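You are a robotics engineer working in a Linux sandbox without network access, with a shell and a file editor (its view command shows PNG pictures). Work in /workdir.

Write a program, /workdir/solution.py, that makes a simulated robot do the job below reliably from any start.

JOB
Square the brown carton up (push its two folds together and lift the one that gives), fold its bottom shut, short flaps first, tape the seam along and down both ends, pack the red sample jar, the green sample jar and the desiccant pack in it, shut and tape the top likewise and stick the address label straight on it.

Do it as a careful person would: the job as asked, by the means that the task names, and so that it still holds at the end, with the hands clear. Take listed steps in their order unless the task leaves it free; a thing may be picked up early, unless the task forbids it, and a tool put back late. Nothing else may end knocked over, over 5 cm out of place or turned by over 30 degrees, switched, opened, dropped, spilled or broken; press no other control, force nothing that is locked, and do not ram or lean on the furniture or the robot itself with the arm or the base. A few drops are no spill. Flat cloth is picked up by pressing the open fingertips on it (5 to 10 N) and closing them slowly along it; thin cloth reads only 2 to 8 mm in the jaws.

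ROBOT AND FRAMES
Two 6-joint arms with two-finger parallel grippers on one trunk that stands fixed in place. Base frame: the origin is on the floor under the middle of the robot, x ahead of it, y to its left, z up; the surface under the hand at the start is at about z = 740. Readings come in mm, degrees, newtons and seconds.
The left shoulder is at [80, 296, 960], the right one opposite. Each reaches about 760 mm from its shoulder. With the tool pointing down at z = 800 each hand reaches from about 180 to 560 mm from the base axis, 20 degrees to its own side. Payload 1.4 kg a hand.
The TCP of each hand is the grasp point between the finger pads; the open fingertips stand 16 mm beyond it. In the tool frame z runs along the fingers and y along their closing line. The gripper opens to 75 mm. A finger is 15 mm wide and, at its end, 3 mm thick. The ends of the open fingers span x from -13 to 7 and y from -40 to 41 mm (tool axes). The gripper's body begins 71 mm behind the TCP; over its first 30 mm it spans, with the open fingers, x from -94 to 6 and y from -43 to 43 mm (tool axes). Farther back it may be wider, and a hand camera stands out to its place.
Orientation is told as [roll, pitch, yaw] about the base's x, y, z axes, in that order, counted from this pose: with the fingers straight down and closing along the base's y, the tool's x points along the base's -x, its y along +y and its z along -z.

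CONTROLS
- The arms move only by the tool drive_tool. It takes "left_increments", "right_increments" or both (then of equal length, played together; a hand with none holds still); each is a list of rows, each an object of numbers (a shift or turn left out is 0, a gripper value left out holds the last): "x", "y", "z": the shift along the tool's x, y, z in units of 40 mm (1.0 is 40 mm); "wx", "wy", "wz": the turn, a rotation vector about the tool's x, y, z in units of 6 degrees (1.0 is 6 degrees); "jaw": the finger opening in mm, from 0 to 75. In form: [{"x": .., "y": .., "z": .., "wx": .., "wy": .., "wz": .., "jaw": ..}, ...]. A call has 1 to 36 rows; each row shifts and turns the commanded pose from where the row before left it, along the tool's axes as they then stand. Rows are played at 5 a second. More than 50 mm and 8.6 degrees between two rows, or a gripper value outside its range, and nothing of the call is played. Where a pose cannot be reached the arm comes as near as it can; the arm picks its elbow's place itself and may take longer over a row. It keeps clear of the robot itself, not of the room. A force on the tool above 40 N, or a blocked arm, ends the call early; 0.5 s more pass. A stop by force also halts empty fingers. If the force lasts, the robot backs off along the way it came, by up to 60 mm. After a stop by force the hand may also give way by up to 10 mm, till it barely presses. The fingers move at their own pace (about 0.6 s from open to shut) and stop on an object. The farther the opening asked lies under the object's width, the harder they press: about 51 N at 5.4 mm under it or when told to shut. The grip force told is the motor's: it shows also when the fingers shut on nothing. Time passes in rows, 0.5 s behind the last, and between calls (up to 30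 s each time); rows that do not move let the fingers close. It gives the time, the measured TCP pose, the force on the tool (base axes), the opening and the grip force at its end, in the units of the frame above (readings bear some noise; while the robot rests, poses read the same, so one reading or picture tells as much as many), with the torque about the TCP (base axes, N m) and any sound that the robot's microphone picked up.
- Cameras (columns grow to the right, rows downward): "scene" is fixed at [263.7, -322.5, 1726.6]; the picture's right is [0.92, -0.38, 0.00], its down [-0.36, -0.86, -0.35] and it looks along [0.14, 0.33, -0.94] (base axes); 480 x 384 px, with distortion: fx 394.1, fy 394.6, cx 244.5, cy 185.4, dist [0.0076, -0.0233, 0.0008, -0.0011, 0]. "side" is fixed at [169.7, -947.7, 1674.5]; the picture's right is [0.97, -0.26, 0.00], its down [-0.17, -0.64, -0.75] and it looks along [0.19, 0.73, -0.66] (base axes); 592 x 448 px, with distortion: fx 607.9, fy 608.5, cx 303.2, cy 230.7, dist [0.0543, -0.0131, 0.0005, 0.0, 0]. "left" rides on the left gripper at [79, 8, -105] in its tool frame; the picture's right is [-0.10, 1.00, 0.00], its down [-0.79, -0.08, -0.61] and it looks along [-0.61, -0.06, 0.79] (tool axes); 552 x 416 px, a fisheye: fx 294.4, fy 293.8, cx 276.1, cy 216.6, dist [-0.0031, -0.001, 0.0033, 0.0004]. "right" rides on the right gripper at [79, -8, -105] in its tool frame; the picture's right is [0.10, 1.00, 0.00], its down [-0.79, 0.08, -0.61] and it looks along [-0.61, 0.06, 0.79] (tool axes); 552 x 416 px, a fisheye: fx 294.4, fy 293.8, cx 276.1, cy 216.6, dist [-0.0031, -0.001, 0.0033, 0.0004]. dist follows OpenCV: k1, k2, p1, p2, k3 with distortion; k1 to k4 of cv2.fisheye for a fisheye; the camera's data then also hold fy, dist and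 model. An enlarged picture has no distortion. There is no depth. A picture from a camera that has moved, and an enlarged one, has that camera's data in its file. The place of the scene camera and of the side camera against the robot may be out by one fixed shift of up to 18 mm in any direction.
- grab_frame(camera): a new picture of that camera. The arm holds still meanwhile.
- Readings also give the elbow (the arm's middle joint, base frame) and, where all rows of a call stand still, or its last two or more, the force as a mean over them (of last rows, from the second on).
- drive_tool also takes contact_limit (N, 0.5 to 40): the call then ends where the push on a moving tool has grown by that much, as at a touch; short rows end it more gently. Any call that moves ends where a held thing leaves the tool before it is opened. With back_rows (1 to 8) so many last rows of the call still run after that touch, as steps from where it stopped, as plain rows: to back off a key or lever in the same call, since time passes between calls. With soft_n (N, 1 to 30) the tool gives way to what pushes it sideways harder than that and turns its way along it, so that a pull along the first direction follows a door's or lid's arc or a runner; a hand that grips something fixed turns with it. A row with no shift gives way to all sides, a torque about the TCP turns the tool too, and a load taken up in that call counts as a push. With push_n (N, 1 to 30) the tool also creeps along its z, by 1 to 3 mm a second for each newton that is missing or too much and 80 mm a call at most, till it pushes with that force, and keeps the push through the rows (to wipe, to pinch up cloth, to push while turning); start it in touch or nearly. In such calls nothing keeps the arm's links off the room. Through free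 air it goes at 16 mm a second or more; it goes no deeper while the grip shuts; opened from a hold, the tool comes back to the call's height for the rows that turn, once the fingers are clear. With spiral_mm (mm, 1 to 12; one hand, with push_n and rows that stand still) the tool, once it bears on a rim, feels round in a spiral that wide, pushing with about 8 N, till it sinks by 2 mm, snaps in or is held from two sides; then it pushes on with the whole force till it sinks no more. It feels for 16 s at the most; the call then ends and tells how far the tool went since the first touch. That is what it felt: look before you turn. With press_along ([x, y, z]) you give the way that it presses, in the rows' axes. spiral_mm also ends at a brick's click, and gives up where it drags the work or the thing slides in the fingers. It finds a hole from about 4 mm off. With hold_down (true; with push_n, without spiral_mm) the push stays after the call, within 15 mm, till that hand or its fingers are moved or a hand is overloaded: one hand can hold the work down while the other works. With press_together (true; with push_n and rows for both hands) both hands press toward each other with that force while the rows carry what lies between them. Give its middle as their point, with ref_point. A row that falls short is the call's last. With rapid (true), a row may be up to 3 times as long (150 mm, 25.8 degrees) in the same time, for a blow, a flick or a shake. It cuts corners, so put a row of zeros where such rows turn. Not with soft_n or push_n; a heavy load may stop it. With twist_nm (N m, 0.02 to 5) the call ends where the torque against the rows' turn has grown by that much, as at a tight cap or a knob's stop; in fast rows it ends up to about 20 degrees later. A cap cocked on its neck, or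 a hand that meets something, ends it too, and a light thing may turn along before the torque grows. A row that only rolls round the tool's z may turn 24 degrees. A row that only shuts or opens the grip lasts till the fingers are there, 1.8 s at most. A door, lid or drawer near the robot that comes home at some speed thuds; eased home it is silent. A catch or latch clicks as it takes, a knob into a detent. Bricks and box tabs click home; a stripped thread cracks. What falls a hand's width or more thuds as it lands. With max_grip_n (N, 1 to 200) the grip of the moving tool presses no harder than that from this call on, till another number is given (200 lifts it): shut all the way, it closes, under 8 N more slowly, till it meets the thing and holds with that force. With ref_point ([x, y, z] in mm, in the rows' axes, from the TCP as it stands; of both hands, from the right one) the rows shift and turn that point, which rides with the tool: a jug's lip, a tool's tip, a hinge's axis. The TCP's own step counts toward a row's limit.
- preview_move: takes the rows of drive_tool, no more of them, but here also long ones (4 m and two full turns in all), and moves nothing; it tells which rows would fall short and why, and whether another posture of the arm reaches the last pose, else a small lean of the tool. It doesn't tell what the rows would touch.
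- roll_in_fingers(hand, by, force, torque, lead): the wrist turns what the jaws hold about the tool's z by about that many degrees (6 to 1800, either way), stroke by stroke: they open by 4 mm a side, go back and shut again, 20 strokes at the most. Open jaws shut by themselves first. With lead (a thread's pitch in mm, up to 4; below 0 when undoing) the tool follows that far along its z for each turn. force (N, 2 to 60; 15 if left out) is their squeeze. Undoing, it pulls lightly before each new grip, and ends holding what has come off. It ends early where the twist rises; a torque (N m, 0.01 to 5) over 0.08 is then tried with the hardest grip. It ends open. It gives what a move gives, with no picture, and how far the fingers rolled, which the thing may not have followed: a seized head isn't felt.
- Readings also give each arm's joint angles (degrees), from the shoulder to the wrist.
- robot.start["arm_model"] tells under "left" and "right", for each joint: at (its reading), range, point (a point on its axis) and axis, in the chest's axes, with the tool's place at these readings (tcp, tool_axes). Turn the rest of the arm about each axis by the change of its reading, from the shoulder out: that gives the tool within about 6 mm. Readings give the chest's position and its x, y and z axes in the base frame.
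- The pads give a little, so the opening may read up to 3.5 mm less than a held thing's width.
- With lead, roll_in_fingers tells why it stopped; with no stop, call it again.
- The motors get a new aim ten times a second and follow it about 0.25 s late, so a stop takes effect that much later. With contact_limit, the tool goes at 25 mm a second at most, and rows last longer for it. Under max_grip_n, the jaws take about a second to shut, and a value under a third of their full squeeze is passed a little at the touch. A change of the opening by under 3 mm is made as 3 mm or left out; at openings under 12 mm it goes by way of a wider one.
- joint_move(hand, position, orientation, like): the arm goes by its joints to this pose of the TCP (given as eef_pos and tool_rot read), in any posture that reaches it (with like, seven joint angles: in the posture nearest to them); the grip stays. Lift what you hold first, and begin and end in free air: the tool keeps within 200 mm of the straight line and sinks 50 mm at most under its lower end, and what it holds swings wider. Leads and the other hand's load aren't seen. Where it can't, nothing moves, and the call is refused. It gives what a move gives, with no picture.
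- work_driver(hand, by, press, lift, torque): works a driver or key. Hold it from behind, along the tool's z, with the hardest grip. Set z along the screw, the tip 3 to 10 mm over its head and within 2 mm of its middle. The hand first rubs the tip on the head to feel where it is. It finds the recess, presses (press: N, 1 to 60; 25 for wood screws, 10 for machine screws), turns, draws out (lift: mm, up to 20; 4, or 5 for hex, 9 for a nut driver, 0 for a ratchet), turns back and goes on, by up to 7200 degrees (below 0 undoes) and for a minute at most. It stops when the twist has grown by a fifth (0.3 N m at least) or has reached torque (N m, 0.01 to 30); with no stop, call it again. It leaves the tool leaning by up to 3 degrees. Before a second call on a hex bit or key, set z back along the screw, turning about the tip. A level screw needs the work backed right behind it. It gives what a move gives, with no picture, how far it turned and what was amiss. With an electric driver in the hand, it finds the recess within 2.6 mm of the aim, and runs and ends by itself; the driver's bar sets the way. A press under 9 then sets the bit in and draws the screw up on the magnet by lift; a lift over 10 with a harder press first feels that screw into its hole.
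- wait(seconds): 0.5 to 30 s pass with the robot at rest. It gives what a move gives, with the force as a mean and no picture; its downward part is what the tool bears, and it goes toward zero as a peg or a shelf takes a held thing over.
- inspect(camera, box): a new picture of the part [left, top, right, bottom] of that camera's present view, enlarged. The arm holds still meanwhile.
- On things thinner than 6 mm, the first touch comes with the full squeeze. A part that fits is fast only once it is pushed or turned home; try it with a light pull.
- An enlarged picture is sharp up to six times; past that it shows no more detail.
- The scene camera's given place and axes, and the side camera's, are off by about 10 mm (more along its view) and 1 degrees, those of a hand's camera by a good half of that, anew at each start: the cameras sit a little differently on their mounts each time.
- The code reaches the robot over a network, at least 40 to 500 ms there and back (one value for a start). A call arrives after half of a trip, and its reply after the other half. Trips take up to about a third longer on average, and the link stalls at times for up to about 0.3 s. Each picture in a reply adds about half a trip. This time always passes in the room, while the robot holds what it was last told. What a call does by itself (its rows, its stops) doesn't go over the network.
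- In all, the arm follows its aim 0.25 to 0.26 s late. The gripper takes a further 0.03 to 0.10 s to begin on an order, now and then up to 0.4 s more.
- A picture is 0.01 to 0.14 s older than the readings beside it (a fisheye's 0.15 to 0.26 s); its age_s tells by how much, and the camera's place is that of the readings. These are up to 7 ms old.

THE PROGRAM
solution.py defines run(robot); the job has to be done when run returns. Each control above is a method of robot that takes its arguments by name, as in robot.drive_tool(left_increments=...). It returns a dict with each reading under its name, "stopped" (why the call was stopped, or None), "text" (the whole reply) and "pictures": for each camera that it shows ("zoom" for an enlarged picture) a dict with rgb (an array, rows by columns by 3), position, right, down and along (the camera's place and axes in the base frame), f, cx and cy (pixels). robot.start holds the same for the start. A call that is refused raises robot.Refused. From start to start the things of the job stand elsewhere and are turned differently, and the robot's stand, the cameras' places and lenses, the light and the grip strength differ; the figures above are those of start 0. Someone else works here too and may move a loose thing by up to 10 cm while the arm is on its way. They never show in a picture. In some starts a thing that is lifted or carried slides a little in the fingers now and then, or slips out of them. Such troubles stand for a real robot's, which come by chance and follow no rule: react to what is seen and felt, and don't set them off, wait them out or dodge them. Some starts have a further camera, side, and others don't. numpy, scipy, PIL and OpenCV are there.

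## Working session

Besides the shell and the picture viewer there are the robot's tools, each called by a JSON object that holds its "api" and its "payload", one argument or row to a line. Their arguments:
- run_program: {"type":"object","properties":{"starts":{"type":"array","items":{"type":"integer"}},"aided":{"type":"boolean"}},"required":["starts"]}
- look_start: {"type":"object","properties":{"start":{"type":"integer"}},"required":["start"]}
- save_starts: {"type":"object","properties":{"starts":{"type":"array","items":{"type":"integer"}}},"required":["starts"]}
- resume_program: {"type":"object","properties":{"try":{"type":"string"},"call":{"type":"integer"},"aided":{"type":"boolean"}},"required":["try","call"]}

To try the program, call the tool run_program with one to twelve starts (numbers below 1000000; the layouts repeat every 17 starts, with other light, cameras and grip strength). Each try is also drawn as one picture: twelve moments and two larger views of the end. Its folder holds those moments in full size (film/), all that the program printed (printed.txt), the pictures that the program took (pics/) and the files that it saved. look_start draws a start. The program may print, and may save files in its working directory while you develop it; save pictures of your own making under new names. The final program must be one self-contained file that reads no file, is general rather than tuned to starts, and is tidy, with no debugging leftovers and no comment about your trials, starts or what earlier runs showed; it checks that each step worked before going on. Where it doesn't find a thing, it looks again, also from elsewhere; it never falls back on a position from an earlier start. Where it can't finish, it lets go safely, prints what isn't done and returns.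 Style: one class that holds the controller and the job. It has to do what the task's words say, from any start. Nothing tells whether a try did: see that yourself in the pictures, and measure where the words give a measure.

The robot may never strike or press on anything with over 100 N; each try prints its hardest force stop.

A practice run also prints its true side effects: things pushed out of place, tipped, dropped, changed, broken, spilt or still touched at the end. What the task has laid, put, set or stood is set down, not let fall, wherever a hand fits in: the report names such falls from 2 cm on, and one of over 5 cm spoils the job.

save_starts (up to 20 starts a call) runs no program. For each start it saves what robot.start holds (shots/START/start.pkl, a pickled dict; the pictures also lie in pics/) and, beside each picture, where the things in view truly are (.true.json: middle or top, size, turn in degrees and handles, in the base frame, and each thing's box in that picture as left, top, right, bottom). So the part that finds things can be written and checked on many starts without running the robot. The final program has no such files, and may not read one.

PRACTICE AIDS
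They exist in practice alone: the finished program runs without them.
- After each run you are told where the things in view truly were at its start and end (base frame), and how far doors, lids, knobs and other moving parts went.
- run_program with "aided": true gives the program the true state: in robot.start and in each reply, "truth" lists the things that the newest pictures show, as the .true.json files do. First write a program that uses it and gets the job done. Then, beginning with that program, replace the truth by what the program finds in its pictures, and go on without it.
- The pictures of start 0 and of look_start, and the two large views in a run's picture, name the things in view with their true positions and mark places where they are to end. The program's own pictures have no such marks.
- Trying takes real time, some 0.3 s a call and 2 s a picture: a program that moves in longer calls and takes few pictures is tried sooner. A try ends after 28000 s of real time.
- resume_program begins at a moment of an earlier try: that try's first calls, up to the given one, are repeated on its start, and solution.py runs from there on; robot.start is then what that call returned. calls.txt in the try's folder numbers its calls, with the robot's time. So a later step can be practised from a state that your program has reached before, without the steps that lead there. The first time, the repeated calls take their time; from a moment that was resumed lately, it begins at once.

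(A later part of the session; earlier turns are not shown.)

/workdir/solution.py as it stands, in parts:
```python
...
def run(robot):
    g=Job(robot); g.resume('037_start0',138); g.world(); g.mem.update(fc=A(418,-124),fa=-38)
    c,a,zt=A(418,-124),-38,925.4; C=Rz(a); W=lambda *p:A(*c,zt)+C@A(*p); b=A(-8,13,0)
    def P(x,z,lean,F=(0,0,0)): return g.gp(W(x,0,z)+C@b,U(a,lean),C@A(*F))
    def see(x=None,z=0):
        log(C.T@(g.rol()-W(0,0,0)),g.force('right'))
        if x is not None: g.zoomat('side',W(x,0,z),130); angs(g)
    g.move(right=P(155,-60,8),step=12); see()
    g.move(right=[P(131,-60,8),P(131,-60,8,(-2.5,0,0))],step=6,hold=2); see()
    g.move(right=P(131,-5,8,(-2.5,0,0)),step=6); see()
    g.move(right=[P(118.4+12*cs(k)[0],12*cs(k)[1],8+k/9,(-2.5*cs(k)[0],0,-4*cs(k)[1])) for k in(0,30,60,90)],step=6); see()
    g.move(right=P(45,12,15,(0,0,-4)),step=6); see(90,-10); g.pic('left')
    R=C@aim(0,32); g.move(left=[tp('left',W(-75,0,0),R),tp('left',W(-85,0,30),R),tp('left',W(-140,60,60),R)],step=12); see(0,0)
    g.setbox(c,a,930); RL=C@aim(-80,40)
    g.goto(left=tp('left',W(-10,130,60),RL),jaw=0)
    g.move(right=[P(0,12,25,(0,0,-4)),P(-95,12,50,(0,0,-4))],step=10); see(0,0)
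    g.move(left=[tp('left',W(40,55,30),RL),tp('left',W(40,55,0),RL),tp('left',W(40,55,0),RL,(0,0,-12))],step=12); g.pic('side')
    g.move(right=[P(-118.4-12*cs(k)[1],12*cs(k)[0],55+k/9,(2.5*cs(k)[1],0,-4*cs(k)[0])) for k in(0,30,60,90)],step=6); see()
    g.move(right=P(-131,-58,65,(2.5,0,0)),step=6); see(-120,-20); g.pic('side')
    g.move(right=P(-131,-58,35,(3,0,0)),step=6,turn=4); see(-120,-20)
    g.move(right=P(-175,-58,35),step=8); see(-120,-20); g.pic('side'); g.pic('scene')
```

```bash
cd /workdir; cat dev/job.py
```

```text
from plan import *
I3=np.eye(3)
class Job(Plan):
    def world(g):
        O=g.mem['obst']
        for n,half in(('red sample jar',(25,25,20)),('green sample jar',(25,25,20)),('desiccant pack',(45,24,12))):
            t=T(g,n)
            if t: O[n]=(A(*t['centre']),Rz(t['yaw']),A(*half))
        t=T(g,'address label')
        if t and 'feeder' not in O: C=Rz(t['yaw']+90); O['feeder']=(A(*t['centre'][:2],777)+C@A(15,0,0),C,A(74,60,38))
        O.setdefault('gun',(A(460,-490,769),Rz(10),A(170,70,30)))
    def box(g):
        P={n:T(g,n) for n in('brown carton','back wall','left wall','right wall')}
        return {n:A(*t['centre']) for n,t in P.items() if t}
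    def fit(g):
        "truth: centre, axes (x to the left wall, y to the back wall, z to the top)"
        P=g.box(); u=P['left wall']-P['right wall']; v=P['back wall']-P['brown carton']; c=(P['left wall']+P['right wall'])/2
        u/=np.linalg.norm(u); v-=u*(u@v); v/=np.linalg.norm(v); return c,np.c_[u,v,np.cross(u,v)]
    def lying(g):
        t=T(g,'brown carton'); return A(*t['centre'][:2],740),t['yaw']+90
    def lock(g,end=85):
        o,hd=g.lying(); C=Rz(hd); W=lambda a,b,z:o+C@A(a,b,z)
        def flap(f,r=62,off=4,F=0):
            c,s=cs(f); return tp('left',W(-47-r*c-off*s,115-r*s+off*c,42),aim(hd-80+60*f/90,60,65+20*f/90),C@A(s,-c,0)*F)
        g.move(left=flap(0,off=20))
        for a,b in((0,20),(25,50),(55,end)):
            g.move(left=[flap(f,F=min(5.5,2+f/5)) for f in np.linspace(a,b,5)],step=8); g.pic('scene'); g.st('left'); log(C.T@(tip(g,'left')-W(-47,115,0))); angs(g)
        g.move(left=[flap(a) for a in(end-25,end-45)]+[flap(0,off=25)],step=20)
        g.move(left=(g.cmd['left'][0]+A(0,0,70),None),right=(g.cmd['right'][0]+A(0,-30,70),None),step=12); g.pic('scene'); angs(g)
    def quarter(g,c0,c1,hd,half,lift,F=10,d0=27,d1=114):
        "squeeze at c0, roll a quarter turn about y, set down at c1"
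        C=Rz(hd); RL=C@Ry(-20)@Rx(-45)@D0; n=C[:,1]
        def pose(c,f,out,F):
            R=C@Ry(d0+(d1-d0)*f)@Rz(-38)@Rx(90)@D0
            return tp('left',c+n*(half+out),RL,-n*F),tp('right',c-n*(half+out),R,n*F,(2,0,16))
        def go(L,**k): g.move(left=[p[0] for p in L],right=[p[1] for p in L],**k)
        a=pose(c0,0,35,0); g.goto(left=a[0],right=a[1],jaw={'left':0,'right':75})
        go([pose(c0,0,-2,0)],step=6); go([pose(c0,0,0,F)],step=6); g.pic('side'); g.st('left'); g.st('right'); angs(g)
        up=lambda f:A(*(c0+(c1-c0)*f)[:2],lift)
        go([pose(up(0),0,0,F)],step=15); g.pic('side'); angs(g)
        go([pose(up(f),f,0,F) for f in np.linspace(0,1,7)[1:]],step=15,turn=5); g.pic('side'); g.st('left'); g.st('right'); angs(g)
        go([pose(c1-A(0,0,4),1,0,F)],step=8); g.pic('side'); angs(g)
        go([pose(c1-A(0,0,4),1,0,0),pose(c1,1,35,0)],step=8); g.pic('side'); angs(g); log(g.box())
    def stand(g,c1):
        o,hd=g.lying(); rw=T(g,'right wall')['now']; C=Rz(hd); c,s=cs(rw)
        c0=o+C@A(0,-80*c,3.4+80*s); G=A(-108,24-80*c,80*s+1.7); RG=aim(-42,80,90); RP=aim(-42,68,90)
        g.mem['obst']['box']=(c0,C,A(131,119+80*c,84))
        g.goto(right=(A(330,-420,930),aim(0,15)),left=(c0+C@(G+A(-68,25,8)),C@aim(-42,62,90)),jaw=60); g.st('left')
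        g.move(left=(c0+C@(G+A(0,0,5)),C@RP),step=15); g.pic('left'); g.jaw('left',0,2); g.mem['jaw']['left']=0; g.st('left'); g.pic('side'); angs(g)
        def pose(f,up):
            B=Rz(hd+(90-hd)*f**1.5)@Ry(90*f); c,s=cs(90*f)
            P=A(*(c0+(c1-c0)*f)[:2],740+84*c+131*s+up)+A(-25,45,0)*np.sin(np.pi*f)
            return P+B@G,B@RG
        g.move(left=[pose(f,18) for f in np.linspace(0.05,.5,6)],step=15,turn=5); g.pic('side'); angs(g)
        g.move(left=[pose(f,18) for f in np.linspace(.6,1,5)],step=15,turn=5); g.pic('side'); g.st('left'); angs(g)
        g.move(left=pose(1,-3),step=6); g.st('left'); g.jaw('left',45,2); g.mem['jaw']['left']=45
        p,R=g.cmd['left']; g.move(left=(p+A(-20,0,60),R),step=15); g.pic('side'); angs(g); log(g.fit())
    def upright(g,near):
        "truth: centre and seam heading (closest to near) of the standing box"
        if type(g.robot).__name__=='Fake' and 'fc' in g.mem: return g.mem['fc'],g.mem.get('fa',near)
        P=g.box(); a=T(g,'brown carton')['yaw']; a=(a-near+90)%180-90+near
        c=(P['left wall']+P['right wall'])/2 if 'left wall' in P and 'right wall' in P else (P['brown carton']+P['back wall'])/2 if 'back wall' in P else A(*T(g,'inside')['top'])
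        return c[:2],a
    def setbox(g,c,a,top): g.mem['obst']['box']=(A(*c,(740+top)/2),Rz(a),A(125,88,(top-740)/2))
    def park(g,h):
        s=1 if h=='left' else -1; g.goto(**{h:(A(300,330 if s>0 else -430,960),aim(0,15))})
    def turn(g,a0,a1,c1,zh):
        g.pic('scene'); c0,a0=g.upright(a0); g.setbox(c0,a0,zh+80)
        def pose(f,up,k):
            a=a0+(a1-a0)*f; return A(*(c0+(c1-c0)*f),up)+Rz(a)@A(k[1],k[2],zh+55),aim(a+k[4],k[3])
        off=lambda P:(P[0]+A(0,0,55)-P[1][:,2]*20,P[1])
        K=[(h,x,y,p,r) for h in H for x in(-50,-25,0,25) for y in(82,-82) for p in(20,30,40,50,60) for r in(0,180)]
        sc=lambda k:min(min(ik(k[0],*P)[1] for P in[pose(f,6,k) for f in np.linspace(0,1,6)]+[off(pose(f,0,k)) for f in(0,1)]),15)-abs(k[1])/50
        k=max(K,key=sc); h=k[0]; log('turn by',k,sc(k))
        g.park(H[h=='left']); g.goto(**{h:off(pose(0,0,k))},jaw=60); g.move(**{h:pose(0,0,k)},step=15); g.jaw(h,0,2); g.st(h)
        g.move(**{h:[pose(f,6,k) for f in np.linspace(0,1,10)]+[pose(1,-2,k)]},step=15,turn=6); g.st(h); g.jaw(h,50,2); g.mem['jaw'][h]=50
        g.move(**{h:off(pose(1,0,k))},step=20); g.mem.update(fc=c1,fa=a1); g.pic('scene'); c,a=g.upright(a1); log('turned',c,a); angs(g); g.setbox(c,a,zh+80)
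    def pair(g,near,half,zh,rest,end,M,pitch,r=62,skew=(0,0)):
        "fold the flaps that stand to the left and right"
        c,a=g.upright(near); C=Rz(a-90*(near>45))
        def pose(h,f,off,F,pi):
            s=1 if h=='left' else -1; k,n=cs(f)
            return tp(h,A(*c,zh)+C@A(0,s*(half-r*n+off*k),r*k+off*n),C@aim(-90*s+skew[int(s<0)],pi),C@A(0,-s*k,-n)*F)
        g.goto(right=pose('right',rest[1]/2,45,0,pitch[0]),left=pose('left',rest[0]/2,45,0,pitch[0]),jaw=0)
        for fs in(np.linspace(0,.3,5),np.linspace(.37,.65,5),np.linspace(.72,1,5)):
            g.move(**{h:[pose(h,q+(end-q)*f,4,min(1,.3+f*3)*M/r,pitch[0]+(pitch[1]-pitch[0])*f) for f in fs] for h,q in zip(H,rest)},step=8); g.pic('side'); angs(g)
            log([C.T@(tip(g,h)-A(*c,zh)) for h in H],g.force('left'),g.force('right'))
        g.move(**{h:[pose(h,end-20,4,0,pitch[1]),pose(h,end-40,10,0,pitch[1]),pose(h,end-50,45,0,pitch[1])] for h in H},step=15); g.pic('scene'); angs(g)
    def pin(g,c,a,zh,s,f,u=92,F=0,pitch=68,up=0):
        "left hand on the long flap of side s, at the end that a points to"
        C=Rz(a); B=Rx(s*f)
        return bear('left',A(*c,zh+up)+C@(A(0,s*80,0)+B@A(u,s*1.7,55)),C@B@aim(180,pitch),(0,0,-F),(0,0,0),C@A(s*(.5-F*.055*np.sin(np.radians(f)))*(F>0),0,0))
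    def grip(g,h,w,n=2): g.jaw(h,w,n); g.mem['jaw'][h]=w
    def tuck(g,zh,a1,c1):
        "hold the short flaps down, roll the long flaps over them, turn the box"
        c,a=g.upright(90); C=Rz(a); g.setbox(c,a,zh+80); L,R='left','right'
        pin=lambda f,**k:g.pin(c,a,zh,-1,f,**k)
        wed=lambda z,p,F=0,v=55:tp('right',A(*c,z)+C@A(0,v,0),aim(a-90,p),(0,0,-F))
        g.goto(left=pin(0,u=170),right=wed(zh+110,20,v=30),jaw={'left':50,'right':75})
        g.move(right=[wed(zh+60,8,v=45),wed(zh+30,4),wed(zh-28,4,6)],step=12); angs(g)
        g.move(left=pin(0),step=15); g.grip(L,0)
        g.move(left=[pin(f,F=5) for f in(0,10,20,33)],turn=4,step=8)
        g.move(left=[pin(f,F=5) for f in(36,42,50)],right=[wed(zh+10,6),wed(zh+55,10,v=50),wed(zh+110,20,v=35)],turn=5,step=15)
        g.park(R); g.move(left=[pin(76,F=4),pin(60,F=2),pin(40)],turn=5,step=8)
        g.move(left=[g.pin(c+(c1-c)*f,a+(a1-a)*f,zh,-1,40,up=8) for f in np.linspace(0,1,6)]+[g.pin(c1,a1,zh,-1,40,up=-2)],turn=5,step=15)
        g.mem.update(fc=c1,fa=a1); g.pic('scene'); angs(g)
    def second(g,zh,a):
        c,a=g.upright(a); C=Rz(a); g.setbox(c,a,zh+70); L,R='left','right'; c1,a1=g.mem['fc'],g.mem['fa']
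        def top(f,off=4,F=0): return tp(R,A(*c,zh)+C@(A(-45,-80,0)+Rx(-f)@A(0,-off,55)),Rz(20)@Ry(-22)@Rz(60)@D0,C@Rx(-f+6)@A(0,F,0))
        g.move(left=[g.pin(c1,a1,zh,-1,f,F=4) for f in(45,62)],turn=5,step=8)
        g.goto(right=top(62,62),jaw=0); g.move(right=[top(60),top(60,F=4)],step=12); g.pic('side'); angs(g)
        g.grip(L,24); g.move(left=g.pin(c1,a1,zh,-1,62,u=165),step=20); angs(g)
        g.move(right=[top(f,F=F) for f,F in((70,7),(80,9),(90,11))],step=8); g.pic('side'); angs(g); log(C.T@(tip(g,R)-A(*c,zh)))
        c,a=g.upright(a); pin=lambda f,**k:g.pin(c,a,zh,1,f,pitch=50,**k); g.setbox(c,a,zh+70)
        g.goto(left=pin(0,u=175,up=20),jaw=50); g.move(left=pin(0),step=15); g.grip(L,0); g.st(L)
        g.move(left=[pin(f,F=4) for f in(0,20,40,60,78)],turn=5,step=8); g.pic('side'); angs(g)
        g.move(left=[pin(60,F=2),pin(40)],right=[top(70,F=2),top(48,40)],turn=5,step=12); g.grip(L,30); g.move(left=pin(40,u=170,up=15),step=20)
        g.park(R); g.pic('scene'); angs(g); g.setbox(*g.upright(a),zh+60)
    def gun(g):
        t=T(g,'blue tape gun')
        if t and 'handles' in t and type(g.robot).__name__!='Fake': g.mem['gunat']=(A(*t['handles'][0][:2],769),t['yaw'])
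        else: log('gun not seen',t)
        return g.mem.get('gunat',(A(347,-519,769),10))
    def setgun(g,p,a): g.mem['obst']['gun']=(p+Rz(a)@A(95,15,0),Rz(a),A(158,66,30))
    def grab(g,p,R):
        g.goto(right=(p+A(0,0,85),R),jaw=62); g.move(right=(p,R),step=10,hold=1); g.st('right'); g.jaw('right',0,3); g.mem['jaw']['right']=0; g.st('right')
    def drop(g):
        g.jaw('right',62,3); g.mem['jaw']['right']=62; g.rel('right',A(0,0,85),step=15)
    def swing(g,a1):
        p,a=g.gun(); g.setgun(p,a); g.grab(p,Rz(a)@GG); c=p+Rz(a)@A(129.5,26.5,0)
        def pose(b,z,w): return bear('right',c-Rz(b)@A(129.5,26.5,0)+A(0,0,z),Rz(b)@GG,(0,0,w),GG.T@GCOM)
        g.move(right=[pose(a,10,4.3),pose(a1,10,4.3),pose(a1,0,0)],step=8,turn=4); g.drop(); g.mem['gunat']=(c-Rz(a1)@A(129.5,26.5,0),a1); g.pic('right'); log(g.gun()); g.setgun(*g.gun())
    def gp(g,P,Rg,F=(0,0,0)):
        return bearw('right',np.array(P,float)-Rg@(ROLLER-GX),Rg@GR,[(GR.T@(GCOM-GX),(0,0,4.3)),(GR.T@(ROLLER-GX),F)])
    def rol(g):
        p,R=g.pose('right'); return p+R@GR.T@(ROLLER-GX)
    def fetch(g):
        p,a=g.gun(); g.mem['gun']=(p,a); g.grab(p+Rz(a)@GX,Rz(a)@GR)
        g.move(right=g.gp(p+Rz(a)@ROLLER+A(0,0,90),Rz(a)),step=12); del g.mem['obst']['gun']
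        L=[(x,y,z) for x,y in[(129.5+54*cs(k)[0],26.5+54*cs(k)[1]) for k in range(0,360,30)]+[(-60,0),(200,-45),(247,-32),(235,-45),(225,-5),(160,-40),(100,-30)] for z in(-29,29)]
        g.mem['load']['right']=(np.array(L)-GX)@GR; g.pic('side'); log(T(g,'blue tape gun'))
    def press(g,c,a,zt,x=-75,F=17):
        C=Rz(a); R=C@aim(0,32); W=lambda z,y=0:A(*c,zt)+C@A(x,y,z)
        g.goto(left=tp('left',W(100,-4),R),jaw=75); g.move(left=tp('left',W(50,-4),R),step=12); g.pic('left'); log(C.T@(tip(g,'left')-W(0)))
        g.move(left=[tp('left',W(50*(1-f),-4*(1-f)),R,(0,0,-F*f)) for f in np.linspace(.2,1,5)],step=10); angs(g)
        g.move(left=[tp('left',W(0),R,(0,0,-k)) for k in(F+5,F+5,F)],step=10,jaw=45); g.pic('left'); g.st('left'); log(C.T@(tip(g,'left')-W(0))); angs(g)
GR=Rz(180)@Ry(22)@D0; GX=A(35,0,0)
```

```bash
cd /workdir; cat dev/col.py dev/plan.py dev/dry.py dev/go.sh dev/vis.py dev/mont.py
```

```text
import numpy as np
from rig import *
def cloud(w=0,h='left'):
    P=[]
    for z in np.r_[16:-71:-6]:
        xh=np.interp(-z,[-16,8,27,38,45],[-8,-33,-57,-79,-100]); t=np.interp(-z,[-16,4,25,60,71],[3,7,25,25,10])
        for x in np.linspace(xh,2,2+int((2-xh)/10)):
            for y in (w/2,w/2+t): P+=[(x,y,z),(x,-y,z)]
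    for z in(-71,-86,-101):
        for x in np.linspace(-94,6,11):
            for y in np.linspace(-48,48,9): P.append((x,y,z))
    for z in range(-110,-200,-15):
        for a in range(0,360,30): c,s=cs(a); P.append((-44+33*c,33*s,z))
    for x in(65,95):
        for y in(-22,22):
            for z in(-95,-125): P.append((x,y,z))
    for f in np.linspace(0,1,8): P.append((79-100*f,0,-115-20*f))
    return np.array(P,float)
def arm(h,p,R):
    q=ik(h,p,R)[0]; _,_,(p0,p1,p2,p3)=fk(h,q,True)
    return np.array([p3+(p2-p3)*f for f in(0,.5,1)]+[p2+(p1-p2)*f for f in(.2,.4,.6,.8,1)])
def boxd(P,c,R,half):
    X=abs((P-c)@R)-half; return np.linalg.norm(np.maximum(X,0),axis=1)+np.minimum(X.max(1),0)
def clear(h,pose,w,boxes,skip=0):
    "name -> clearance; skip: ignore the last mm of the fingers"
    C=cloud(w); C=C[C[:,2]<=16-skip]; P=pose[0]+C@pose[1].T; Q=arm(h,*pose)
    o={'m':ik(h,*pose)[1],'tab':min(P[:,2].min(),Q[:,2].min()-40)-740}
    for n,b in boxes.items(): o[n]=min(boxd(P,*b).min(),boxd(Q,*b).min()-40)
    return o
def fmt(o): return ' '.join(f'{k}={v:.0f}' for k,v in o.items())
def hh(pl,wl,pr,wr):
    P=pl[0]+cloud(wl)@pl[1].T; Q=pr[0]+cloud(wr)@pr[1].T
    from scipy.spatial import cKDTree
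    a,b=arm('left',*pl),arm('right',*pr)
    return min(cKDTree(P).query(Q)[0].min(),cKDTree(a).query(Q)[0].min()-40,cKDTree(b).query(P)[0].min()-40,cKDTree(a).query(b)[0].min()-80)
from rig import *
from col import cloud, boxd
from scipy.spatial import cKDTree
_C={}
def body(h,q,w):
    "points and radii of hand and forearm"
    w=int(round(w/15))*15
    if w not in _C: C=cloud(w); _C[w]=C[np.unique(np.round(C/11),axis=0,return_index=True)[1]]
    p,R,(p0,p1,p2,p3)=fk(h,q,True); C=p+_C[w]@R.T
    Q=np.array([p3+(p2-p3)*f for f in(0,.5,1)]+[p2+(p1-p2)*f for f in(.17,.33,.5,.67,.83,1)]+[p1+(p0-p1)*f for f in(.2,.4,.6,.8)])
    return C,Q
class Plan(Rig):
    def __init__(g,robot):
        super().__init__(robot); g.mem.update(obst={},jaw={'left':75,'right':75},load={'left':None,'right':None}); g.rng=np.random.default_rng(0)
    def resume(g,run,n):
        m=g.mem; super().resume(run,n); g.mem=m|g.mem
        if not 'obst' in g.mem or not g.mem['obst']: g.mem['jaw']={h:g.r[h+'_grip_width'] for h in H}
    def play(g,paths,jaw=None,**kw):
        for h in paths:
            j=jaw.get(h) if isinstance(jaw,dict) else jaw
            if j is not None: g.mem['jaw'][h]=j
        return super().play(paths,jaw,**kw)
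    def shape(g,h,q):
        C,Q=body(h,q,g.mem['jaw'][h]); L=g.mem['load'][h]
        if L is not None: p,R=fk(h,q); C=np.r_[C,p+L@R.T]
        return C,Q
    def gaps(g,h,q,other):
        C,Q=g.shape(h,q); P=np.r_[C,Q]; r=np.r_[np.zeros(len(C)),np.full(len(Q),42.)]
        o=[(P[:,2]-r).min()-740]+[(boxd(P,*b)-r).min() for b in g.mem['obst'].values()]
        o.append(min((other[0].query(P[::3])[0]-r[::3]).min(),(other[1].query(P[::3])[0]-r[::3]).min()-42)-10)
        o.append(min((np.hypot(P[:,0]+55,P[:,1])-r).min()-35,(boxd(P,A(35,0,660),np.eye(3),A(125,450,200))-r).min()))
        return np.array(o)
    def route(g,h,goal,margin=28):
        o=H[h=='left']; other=[cKDTree(x) for x in g.shape(o,ik(o,*g.cmd[o])[0])]
        q0=ik(h,*g.cmd[h])[0]; q1,m=ik(h,*goal)
        if m<.5: log('UNREACHABLE',h,goal[0],q1); raise RuntimeError('unreachable')
        e0,e1=g.gaps(h,q0,other),g.gaps(h,q1,other); Wt=A(8,8,6,4,3,2)
        if e1.min()<12: log('goal in collision',h,dict(zip(['table',*g.mem['obst'],'arm','trunk'],e1.round().tolist())))
        def free(q):
            if (q<LO+2).any() or (q>HI-2).any() or q[2]<17: return np.abs(q-q0).max()<5 or np.abs(q-q1).max()<5
            need=np.minimum(margin,np.minimum(e0-3+.12*np.linalg.norm((q-q0)*Wt),e1-3+.12*np.linalg.norm((q-q1)*Wt)))
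            return (g.gaps(h,q,other)>=need).all()
        def line(a,b):
            n=int(np.linalg.norm((b-a)*Wt)/22)+1
            return all(free(a+(b-a)*(i+1)/n) for i in g.rng.permutation(n))
        if line(q0,q1): return [q0,q1]
        best=None
        for k in range(1500):
            s=g.rng.uniform(30,150+k/2); u=g.rng.random()
            V=[q0+(q1-q0)*f+g.rng.normal(size=6)*s/Wt/2 for f in([g.rng.random()] if u<.5 else [.1,.9])]
            Qs=[q0,*V,q1]; c=sum(np.linalg.norm((b-a)*Wt) for a,b in zip(Qs,Qs[1:]))
            if (best is None or c<best[0]) and all(free(v) for v in V) and all(line(a,b) for a,b in zip(Qs,Qs[1:])): best=(c,Qs)
            if best and k>150: return best[1]
        log('NO ROUTE',h,e0,e1); raise RuntimeError('no route')
    def goto(g,jaw=None,step=32,**tg):
        for h,goal in tg.items():
            j=jaw.get(h) if isinstance(jaw,dict) else jaw
            if j is not None: g.mem['jaw'][h]=max(j,g.mem['jaw'][h])
            Qs=g.route(h,goal); P=[]
            for a,b in zip(Qs,Qs[1:]):
                n=1
                while True:
                    S=[fk(h,a+(b-a)*i/n) for i in range(n+1)]
                    if all(np.linalg.norm(u[0]-v[0])<=step and ang(u[1],v[1])<=7.5 for u,v in zip(S,S[1:])): break
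                    n+=1
                P+=S[1:]+S[-1:]
            r=g.play({h:P},j)
            if np.linalg.norm(g.pose(h)[0]-goal[0])>12: g.st(h,'OFF after transit')
            if r['stopped']: raise RuntimeError('transit stopped')
"dry run of solution.py without physics: python3 dev/dry.py [run_dir_with_state.pkl]"
import sys,pickle,json,os,runpy,copy; sys.path.insert(0,'/workdir/dev')
from rig import *
class Fake:
    class Refused(Exception): pass
    def __init__(s,st):
        s.start=st; s.r=dict(st); s.P={h:(A(*st[h+'_eef_pos']),rpy2R(st[h+'_tool_rot'])) for h in H}; s.n=0; s.m={h:99 for h in H}
    def out(s):
        s.n+=1; r=dict(s.r); r['stopped']=None; r['text']=''
        for h in H:
            r[h+'_eef_pos']=list(s.P[h][0]); r[h+'_tool_rot']=list(R2rpy(s.P[h][1])); q=ik(h,*s.P[h])[0]; r[h+'_joint angles']=[q[0],q[1],0,*q[2:]]
        r['pictures']=dict(s.start['pictures']); r['pictures']['zoom']=r['pictures'].get('scene'); return r
    def drive_tool(s,**k):
        for h in H:
            for w in k.get(h+'_increments',[]):
                p,R=s.P[h]; d=A(*[w.get(a,0) for a in'xyz'])*40; t=A(*[w.get('w'+a,0) for a in'xyz'])*6
                assert np.linalg.norm(d)<=50 and np.linalg.norm(t)<=8.6,(d,t)
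                s.P[h]=(p+R@d,R@Rot.from_rotvec(np.radians(t)).as_matrix()); s.m[h]=min(s.m[h],ik(h,*s.P[h])[1])
        return s.out()
    def joint_move(s,hand,position,orientation,like=None): s.P[hand]=(A(*position),rpy2R(orientation)); return s.out()
    def __getattr__(s,n): return lambda **k:s.out()
st=pickle.load(open('/workdir/shots/0/start.pkl','rb')); st['truth']=json.load(open('/workdir/shots/0/pics/000_side.true.json'))['things']+[{'name':'blue tape gun','centre':[436,-486,769],'yaw':10,'handles':[[347,-519,769]]}]
if len(sys.argv)>1: st.update(pickle.load(open(sys.argv[1],'rb')))
os.makedirs('/tmp/dry',exist_ok=True); os.chdir('/tmp/dry'); open('log.txt','w')
f=Fake(st)
try: runpy.run_path('/workdir/solution.py')['run'](f)
except Exception as e:
    import traceback; print(''.join(traceback.format_exc().splitlines(True)[-12:])); os.system('tail -1 log.txt')
print('calls',f.n,'margins',f.m)
#!/bin/bash
# last run's log and montage
cd /workdir; W=${W:-200} bash dev/show.sh "$@"
import numpy as np, cv2, json
from rig import project
def load(f):
    c=json.load(open(f[:-4]+'.json'))
    for k in('position','right','down','along'): c[k]=np.array(c[k])
    c['rgb']=cv2.imread(f)[:,:,::-1].copy(); return c
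def rays(c,uv):
    uv=np.atleast_2d(np.array(uv,float))
    K=np.array([[c['f'],0,c['cx']],[0,c.get('fy',c['f']),c['cy']],[0,0,1]])
    if c.get('model')=='fisheye':
        m=(uv-K[:2,2])/[K[0,0],K[1,1]]; td=np.maximum(np.hypot(*m.T),1e-9); t=td.copy(); k=c['dist']
        for _ in range(5): t=td/(1+k[0]*t**2+k[1]*t**4+k[2]*t**6+k[3]*t**8)
        X=np.c_[m*(np.sin(t)/td)[:,None],np.cos(t)]
    else:
        X=np.c_[cv2.undistortPoints(uv.reshape(-1,1,2),K,np.array(c.get('dist',[0.]*5),float)).reshape(-1,2),np.ones(len(uv))]
    X=X@np.array([c['right'],c['down'],c['along']]); return X/np.linalg.norm(X,axis=1)[:,None]
def hit(c,uv,p0,n=(0,0,1)):
    if np.isscalar(p0): p0=np.array([0,0,p0])
    d=rays(c,uv); n=np.array(n,float); return c['position']+d*(((p0-c['position'])@n)/(d@n))[:,None]
def ortho(c,o,u,v,w,h,s=2.0,grid=0):
    "view of the plane o+a*u+b*v, a in w, b in h (b upward)"
    a,b=np.meshgrid(np.arange(w[0],w[1],1/s),np.arange(h[1],h[0],-1/s))
    P=np.array(o,float)+a[...,None]*np.array(u,float)+b[...,None]*np.array(v,float)
    uv=project(c,P.reshape(-1,3)).reshape(*a.shape,2).astype(np.float32)
    im=cv2.remap(c['rgb'],uv[...,0],uv[...,1],cv2.INTER_LINEAR)[:,:,::-1].copy()
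    if grid:
        for x in range(int(np.ceil(w[0]/grid))*grid,int(w[1]),grid):
            X=int((x-w[0])*s); im[::3,X]=(0,255,0); cv2.putText(im,str(x),(X+1,10),0,.33,(0,255,255))
        for y in range(int(np.ceil(h[0]/grid))*grid+grid*(h[0]%grid==0),int(h[1]),grid):
            Y=int((h[1]-y)*s); im[Y,::3]=(0,255,0); cv2.putText(im,str(y),(0,Y-1),0,.33,(0,255,255))
    return im
import sys,cv2,numpy as np
def mont(files,out,cols=3,scale=1.0,labels=None):
    ims=[cv2.imread(f) if isinstance(f,str) else f for f in files]
    h=max(i.shape[0] for i in ims);w=max(i.shape[1] for i in ims)
    rows=(len(ims)+cols-1)//cols
    M=np.zeros((rows*h,cols*w,3),np.uint8)
    for k,i in enumerate(ims):
        r,c=divmod(k,cols);M[r*h:r*h+i.shape[0],c*w:c*w+i.shape[1]]=i
        t=labels[k] if labels else (files[k][-28:] if isinstance(files[k],str) else str(k))
        cv2.putText(M,t,(c*w+3,r*h+14),0,0.5,(0,255,255),1)
    if scale!=1: M=cv2.resize(M,None,fx=scale,fy=scale,interpolation=cv2.INTER_AREA if scale<1 else cv2.INTER_CUBIC)
    cv2.imwrite(out,M)
if __name__=='__main__':
    mont(sys.argv[4:],sys.argv[1],int(sys.argv[2]),float(sys.argv[3]))
```

View /workdir/start0/pics/000_scene.png

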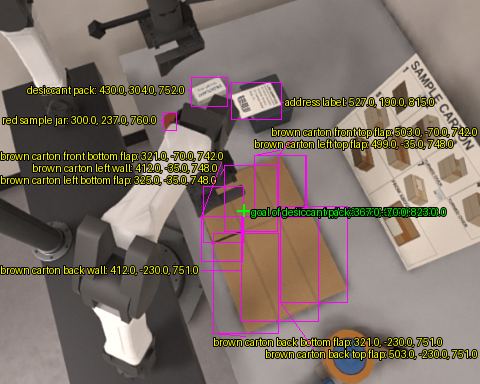

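View /workdir/start0/pics/000_side.png

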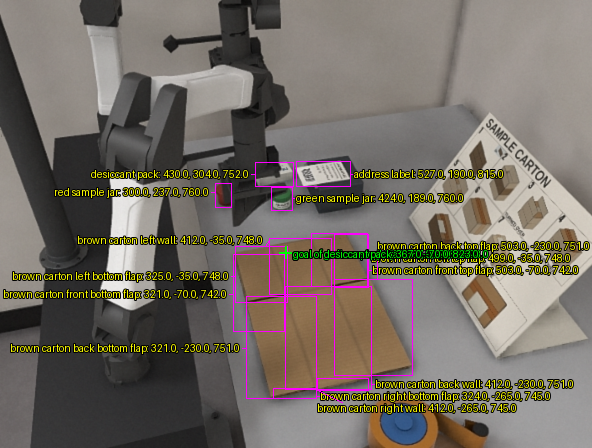

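```bash
cd /workdir; cat dev/show.sh; ls runs/038_start0 runs/038_start0/pics | head -60; cat runs/038_start0/log.txt; cat runs/038_start0/printed.txt | head; tail -5 runs/038_start0/calls.txt
```

```text
#!/bin/bash
# show.sh [cols] [scale] [glob]: log + montage of the last run
rm -f /tmp/m.png; d=$(ls -d /workdir/runs/* | tail -1); echo $d; cut -c1-${W:-400} $d/log.txt; cd $d/pics; f=$(ls ${3:-*}.png | grep -v ^000); [ -n "$f" ] && python3 /workdir/dev/mont.py /tmp/m.png ${1:-3} ${2:-0.8} $f
runs/038_start0:
calls.txt
film
film.png
log.txt
pics
printed.txt
solution.py
st139.pkl
st140.pkl
st141.pkl
st142.pkl
st143.pkl
st144.pkl
st145.pkl
st146.pkl
st147.pkl
st148.pkl
st149.pkl
st150.pkl
st151.pkl

runs/038_start0/pics:
178_left.json
178_left.png
180_side.json
180_side.png
181_zoom.json
181_zoom.png
183_zoom.json
183_zoom.png
185_zoom.json
185_zoom.png
187_zoom.json
187_zoom.png
190_zoom.json
190_zoom.png
191_left.json
191_left.png
192_scene.json
192_scene.png
[154.1   7.3 -51.1] [ 6.  -1.5 -2.2] {'name': 'blue tape gun', 'centre': [570.0, -231.0, 1025.0], 'size': [307.0, 125.0, 58.0], 'yaw': -71.0, 'tilt': 85, 'foot_top_z': [862.0, 1187.0], 'handles': [[551.0, -205.0, 1114.0]]}
[]
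#141  rw=88 lw=88 bw=91 lbf=90 rbf=90 fbf=90 bbf=90 rtf=0 btf=0 ([470.0, -61.0, 871.0], 142.0, 90)
[120.9   6.1 -49.2] [ 8.  -3.9 -2.6] {'name': 'blue tape gun', 'centre': [549.0, -216.0, 1027.0], 'size': [307.0, 125.0, 58.0], 'yaw': -71.0, 'tilt': 85, 'foot_top_z': [865.0, 1190.0], 'handles': [[530.0, -191.0, 1117.0]]}
[]
#143  rw=88 lw=88 bw=91 lbf=90 rbf=90 fbf=90 bbf=90 rtf=0 btf=0 ([470.0, -61.0, 871.0], 142.0, 90)
[35.5  4.6 14. ] [ 0.7  0.1 -4.7] {'name': 'blue tape gun', 'centre': [506.0, -178.0, 1080.0], 'size': [307.0, 125.0, 58.0], 'yaw': -167.0, 'tilt': 86, 'foot_top_z': [921.0, 1240.0], 'handles': [[501.0, -166.0, 1175.0]]}
[]
#145  rw=88 bw=91 lbf=90 rbf=90 fbf=90 bbf=90 rtf=0 ftf=1 btf=0 ([470.0, -60.0, 871.0], 142.0, 90)
[36.3 -2.6  5.4] [ 4.5 -1.1  5.1] {'name': 'blue tape gun', 'centre': [481.0, -166.0, 1082.0], 'size': [307.0, 125.0, 58.0], 'yaw': -81.0, 'tilt': 83, 'foot_top_z': [920.0, 1243.0], 'handles': [[464.0, -141.0, 1172.0]]}
[]
#147  rw=88 bw=91 lbf=90 rbf=90 fbf=90 bbf=90 rtf=0 ftf=1 btf=0 ([470.0, -60.0, 871.0], 142.0, 90)
[23.7 -0.1  6.5] [ 3.9 -0.3  4.7] {'name': 'blue tape gun', 'centre': [456.0, -146.0, 1085.0], 'size': [307.0, 125.0, 58.0], 'yaw': -62.0, 'tilt': 83, 'foot_top_z': [919.0, 1252.0], 'handles': [[429.0, -113.0, 1171.0]]}
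[]
#149  rw=88 bw=91 lbf=90 rbf=90 fbf=90 bbf=90 rtf=0 ftf=1 btf=0 ([470.0, -60.0, 871.0], 142.0, 90)
147 271.0 s inspect
148 273.5 s drive_tool
149 273.6 s inspect
150 273.8 s grab_frame
151 274.1 s grab_frame
```

```bash
cd /workdir; python3 - <<'E'
import sys; sys.path.insert(0,'dev')
from job import *
c,a,zt=A(418,-124),-38,925.4; C=Rz(a); W=lambda *p:A(*c,zt)+C@A(*p)
for hd in(-20,-35,-50,-65,-80):
  for pi in(30,40,50,60):
    RL=C@aim(hd,pi); print(hd,pi,[round(ik('left',*p)[1]) for p in(tp('left',W(-10,130,60),RL),tp('left',W(40,55,30),RL),tp('left',W(40,55,0),RL,(0,0,-12)))])
E
```

```text
-20 30 [11, 0, 0]
-20 40 [43, 27, 42]
-20 50 [62, 66, 61]
-20 60 [63, 72, 74]
-35 30 [0, 0, 0]
-35 40 [33, 14, 31]
-35 50 [52, 53, 54]
-35 60 [48, 56, 60]
-50 30 [-2, 0, 0]
-50 40 [9, 0, 5]
-50 50 [33, 24, 40]
-50 60 [36, 43, 48]
-65 30 [-8, 0, 0]
-65 40 [-6, 0, 0]
-65 50 [-3, 0, 0]
-65 60 [7, 6, 20]
-80 30 [-16, -7, -5]
-80 40 [-17, -6, -4]
-80 50 [-19, -5, -3]
-80 60 [-23, -4, -2]
```

```bash
cd /workdir; sed -i 's/RL=C@aim(-80,40)/RL=C@aim(-55,55)/' solution.py; python3 dev/dry.py; grep -iE "coll|UNRE|ROUTE" /tmp/dry/log.txt
```

```text
calls 24 margins {'left': np.float64(26.424781140587868), 'right': np.float64(21.036165850726945)}
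```

{"api": "resume_program", "payload": {
  "try": "037_start0",
  "call": 138,
  "aided": true
}}

```text
start 0: the program ran to its end; ended at 304 s after 25 calls; force stops 0; side effects: parcel front bottom is still touched; parcel gun is still touched; picture: runs/039_start0/film.png
truly, at the start (base frame, mm): brown carton middle [412.0, -70.0, 742.0], turned -90.0 degrees; red sample jar middle [300.0, 237.0, 760.0], turned 121.0 degrees; brown carton inside top [367.0, -70.0, 823.0], turned -90.0 degrees; green sample jar middle [424.0, 189.0, 760.0], turned -6.0 degrees; desiccant pack middle [430.0, 304.0, 752.0], turned -174.0 degrees; address label middle [527.0, 190.0, 815.0], turned -90.0 degrees; brown carton left bottom flap middle [325.0, -35.0, 748.0], turned to 0.0 degrees (shut 90.0, open 0.0); brown carton front bottom flap middle [321.0, -70.0, 742.0], turned to 0.0 degrees (shut 90.0, open 0.0); brown carton left wall middle [412.0, -35.0, 748.0], turned to 2.0 degrees (shut 90.0, open 0.0); brown carton back bottom flap middle [321.0, -230.0, 751.0], turned to 0.0 degrees (shut 90.0, open 0.0); brown carton right bottom flap middle [324.0, -265.0, 745.0], turned to -0.0 degrees (shut 90.0, open 0.0); brown carton back wall middle [412.0, -230.0, 751.0], turned to 178.0 degrees (shut 90.0, open 0.0); brown carton left top flap middle [499.0, -35.0, 748.0], turned to 0.0 degrees (shut 90.0, open 0.0); brown carton front top flap middle [503.0, -70.0, 742.0], turned to 0.0 degrees (shut 90.0, open 0.0); brown carton right wall middle [412.0, -265.0, 745.0], turned to 2.0 degrees (shut 90.0, open 0.0); brown carton back top flap middle [503.0, -230.0, 751.0], turned to 0.0 degrees (shut 90.0, open 0.0)
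truly, at the end (base frame, mm): brown carton middle [470.0, -61.0, 871.0], turned 142.0 degrees; red sample jar middle [300.0, 237.0, 760.0], turned 121.0 degrees; brown carton inside top [420.0, -126.0, 916.0], turned 142.0 degrees; green sample jar middle [424.0, 189.0, 760.0], turned -6.0 degrees; desiccant pack middle [430.0, 304.0, 752.0], turned -174.0 degrees; address label middle [527.0, 190.0, 815.0], turned -90.0 degrees; brown carton front bottom flap middle [445.0, -93.0, 922.0], turned to 90.3 degrees (shut 90.0, open 0.0); blue tape gun middle [255.0, 23.0, 1025.0], turned -43.0 degrees; brown carton left bottom flap middle [478.0, -170.0, 918.0], turned to 90.0 degrees (shut 90.0, open 0.0); brown carton back bottom flap middle [390.0, -155.0, 922.0], turned to 90.1 degrees (shut 90.0, open 0.0); brown carton left wall middle [510.0, -196.0, 871.0], turned to 88.1 degrees (shut 90.0, open 0.0); brown carton right bottom flap middle [357.0, -78.0, 918.0], turned to 90.0 degrees (shut 90.0, open 0.0); brown carton back wall middle [365.0, -187.0, 871.0], turned to 91.9 degrees (shut 90.0, open 0.0); brown carton right wall middle [325.0, -53.0, 871.0], turned to 88.1 degrees (shut 90.0, open 0.0); brown carton left top flap middle [510.0, -196.0, 784.0], turned to 0.0 degrees (shut 90.0, open 0.0); brown carton back top flap middle [365.0, -187.0, 780.0], turned to 0.4 degrees (shut 90.0, open 0.0)
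truly, parts that move: brown carton left bottom flap turns from 90 (shut) to 0 (open) degrees: 0 at the start, 0 to 90 on the way, 90 at the end; brown carton front bottom flap turns from 90 (shut) to 0 (open) degrees: 0 at the start, 0 to 90.3 on the way, 90.3 at the end; brown carton left wall turns from 90 (shut) to 0 (open) degrees: 2 at the start, 2 to 88.1 on the way, 88.1 at the end; brown carton back bottom flap turns from 90 (shut) to 0 (open) degrees: 0 at the start, 0 to 90.3 on the way, 90.1 at the end; brown carton right bottom flap turns from 90 (shut) to 0 (open) degrees: -0 at the start, -0 to 90 on the way, 90 at the end; brown carton back wall turns from 90 (shut) to 0 (open) degrees: 178 at the start, 91.9 to 178 on the way, 91.9 at the end; brown carton left top flap turns from 90 (shut) to 0 (open) degrees: 0 at the start, 0 to 0 on the way, 0 at the end; brown carton front top flap turns from 90 (shut) to 0 (open) degrees: 0 at the start, 0 to 0 on the way, 0 at the end
```

```bash
cd /workdir; bash dev/go.sh 4 0.7
```

```text
/workdir/runs/039_start0
[146.7  12.8 -64.4] [ 3.9 -0.3 -2.7]
[125.   13.8 -62.8] [ 5.9 -2.7 -2.9]
[124.8  12.9  -9.2] [-0.5 -1.2 -5.4]
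[122.1   5.1   0.3] [ 7.  -1.1  0.9]
[41.4 12.6  7.9] [ 2.7 -0.3  1.3]
#145  rw=88 lw=88 bw=91 lbf=90 rbf=90 fbf=90 bbf=90 rtf=0 btf=0 ([470.0, -61.0, 871.0], 142.0, 90)
[41.2 12.5  8. ] [2.4 0.4 1.9]
#148  rw=88 lw=88 bw=91 lbf=90 rbf=90 fbf=90 bbf=90 rtf=0 btf=0 ([470.0, -61.0, 871.0], 142.0, 90)
[-110.1   11.3   -1.3] [ 1.1 -2.6 -1.3]
#151  rw=88 lw=88 bw=91 lbf=90 rbf=90 fbf=90 bbf=90 ltf=0 rtf=0 ([470.0, -61.0, 871.0], 142.0, 90)
[-120.9    1.4    9.8] [-0.8  0.8 -2.5]
[-114.8    1.6   -9.2] [-2.5  1.7  4.7]
#156  rw=88 lw=88 bw=91 lbf=90 rbf=90 fbf=90 bbf=90 ltf=0 btf=0 ([470.0, -61.0, 871.0], 142.0, 90)
[-76.6   8.4  -4.4] [-0.4 -0.9  1.8]
#159  rw=88 lw=88 bw=91 lbf=90 rbf=90 fbf=90 bbf=90 ltf=0 btf=0 ([470.0, -61.0, 871.0], 142.0, 90)
[-181.2   21.3  -47.2] [ 0.   1.6 -2.4]
#161  rw=88 lw=88 bw=91 lbf=90 rbf=90 fbf=90 bbf=90 ltf=0 btf=0 ([470.0, -61.0, 871.0], 142.0, 90)
```

View /tmp/m.png

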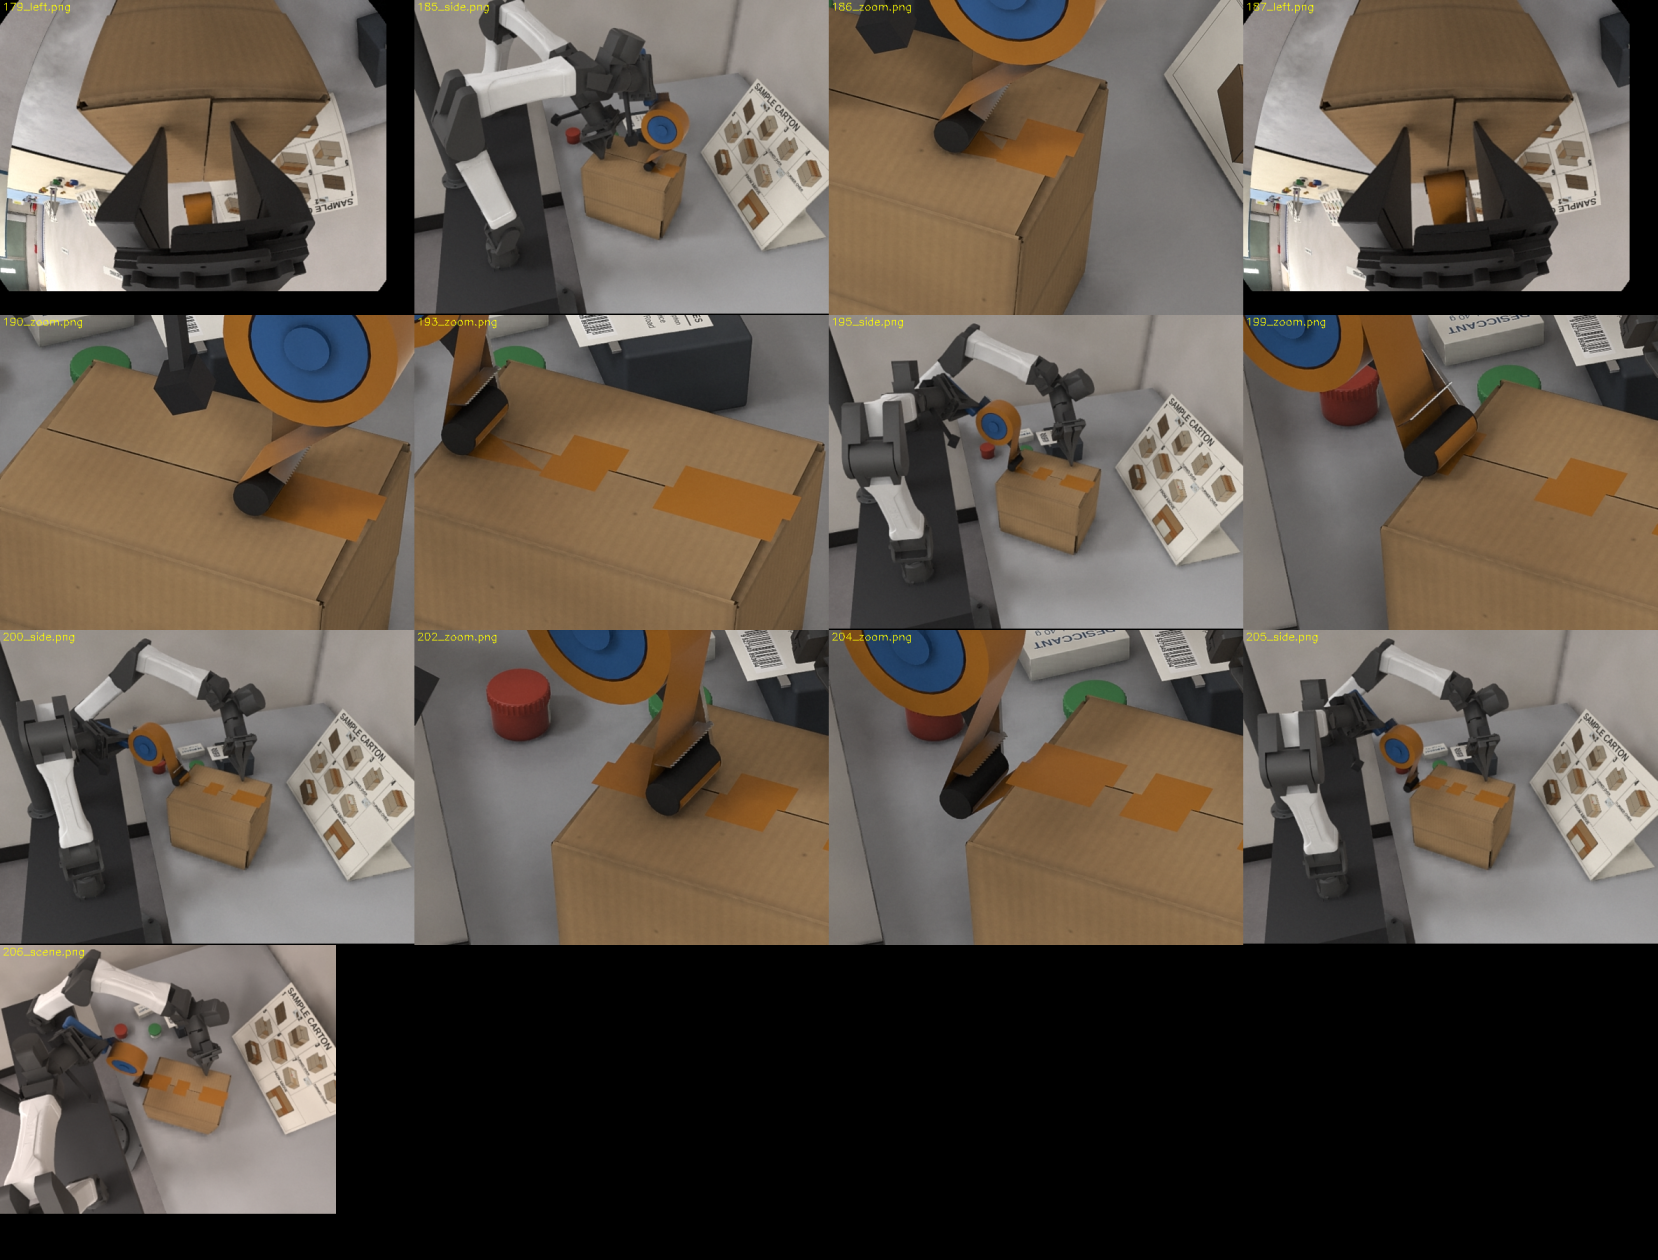

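```bash
cd /workdir/runs/039_start0/pics; python3 /workdir/dev/mont.py /tmp/m.png 2 1.2 186_zoom.png 190_zoom.png 193_zoom.png 204_zoom.png; ls ../film; grep -n "" ../calls.txt | tail -26 | head -3
```

```text
00_258s.png
01_258s.png
02_276s.png
03_276s.png
04_276s.png
05_293s.png
06_293s.png
07_304s.png
08_304s.png
09_304s.png
10_304s.png
11_304s.png
138:138 257.7 s grab_frame
139:139 259.7 s drive_tool
140:140 262.5 s drive_tool
```

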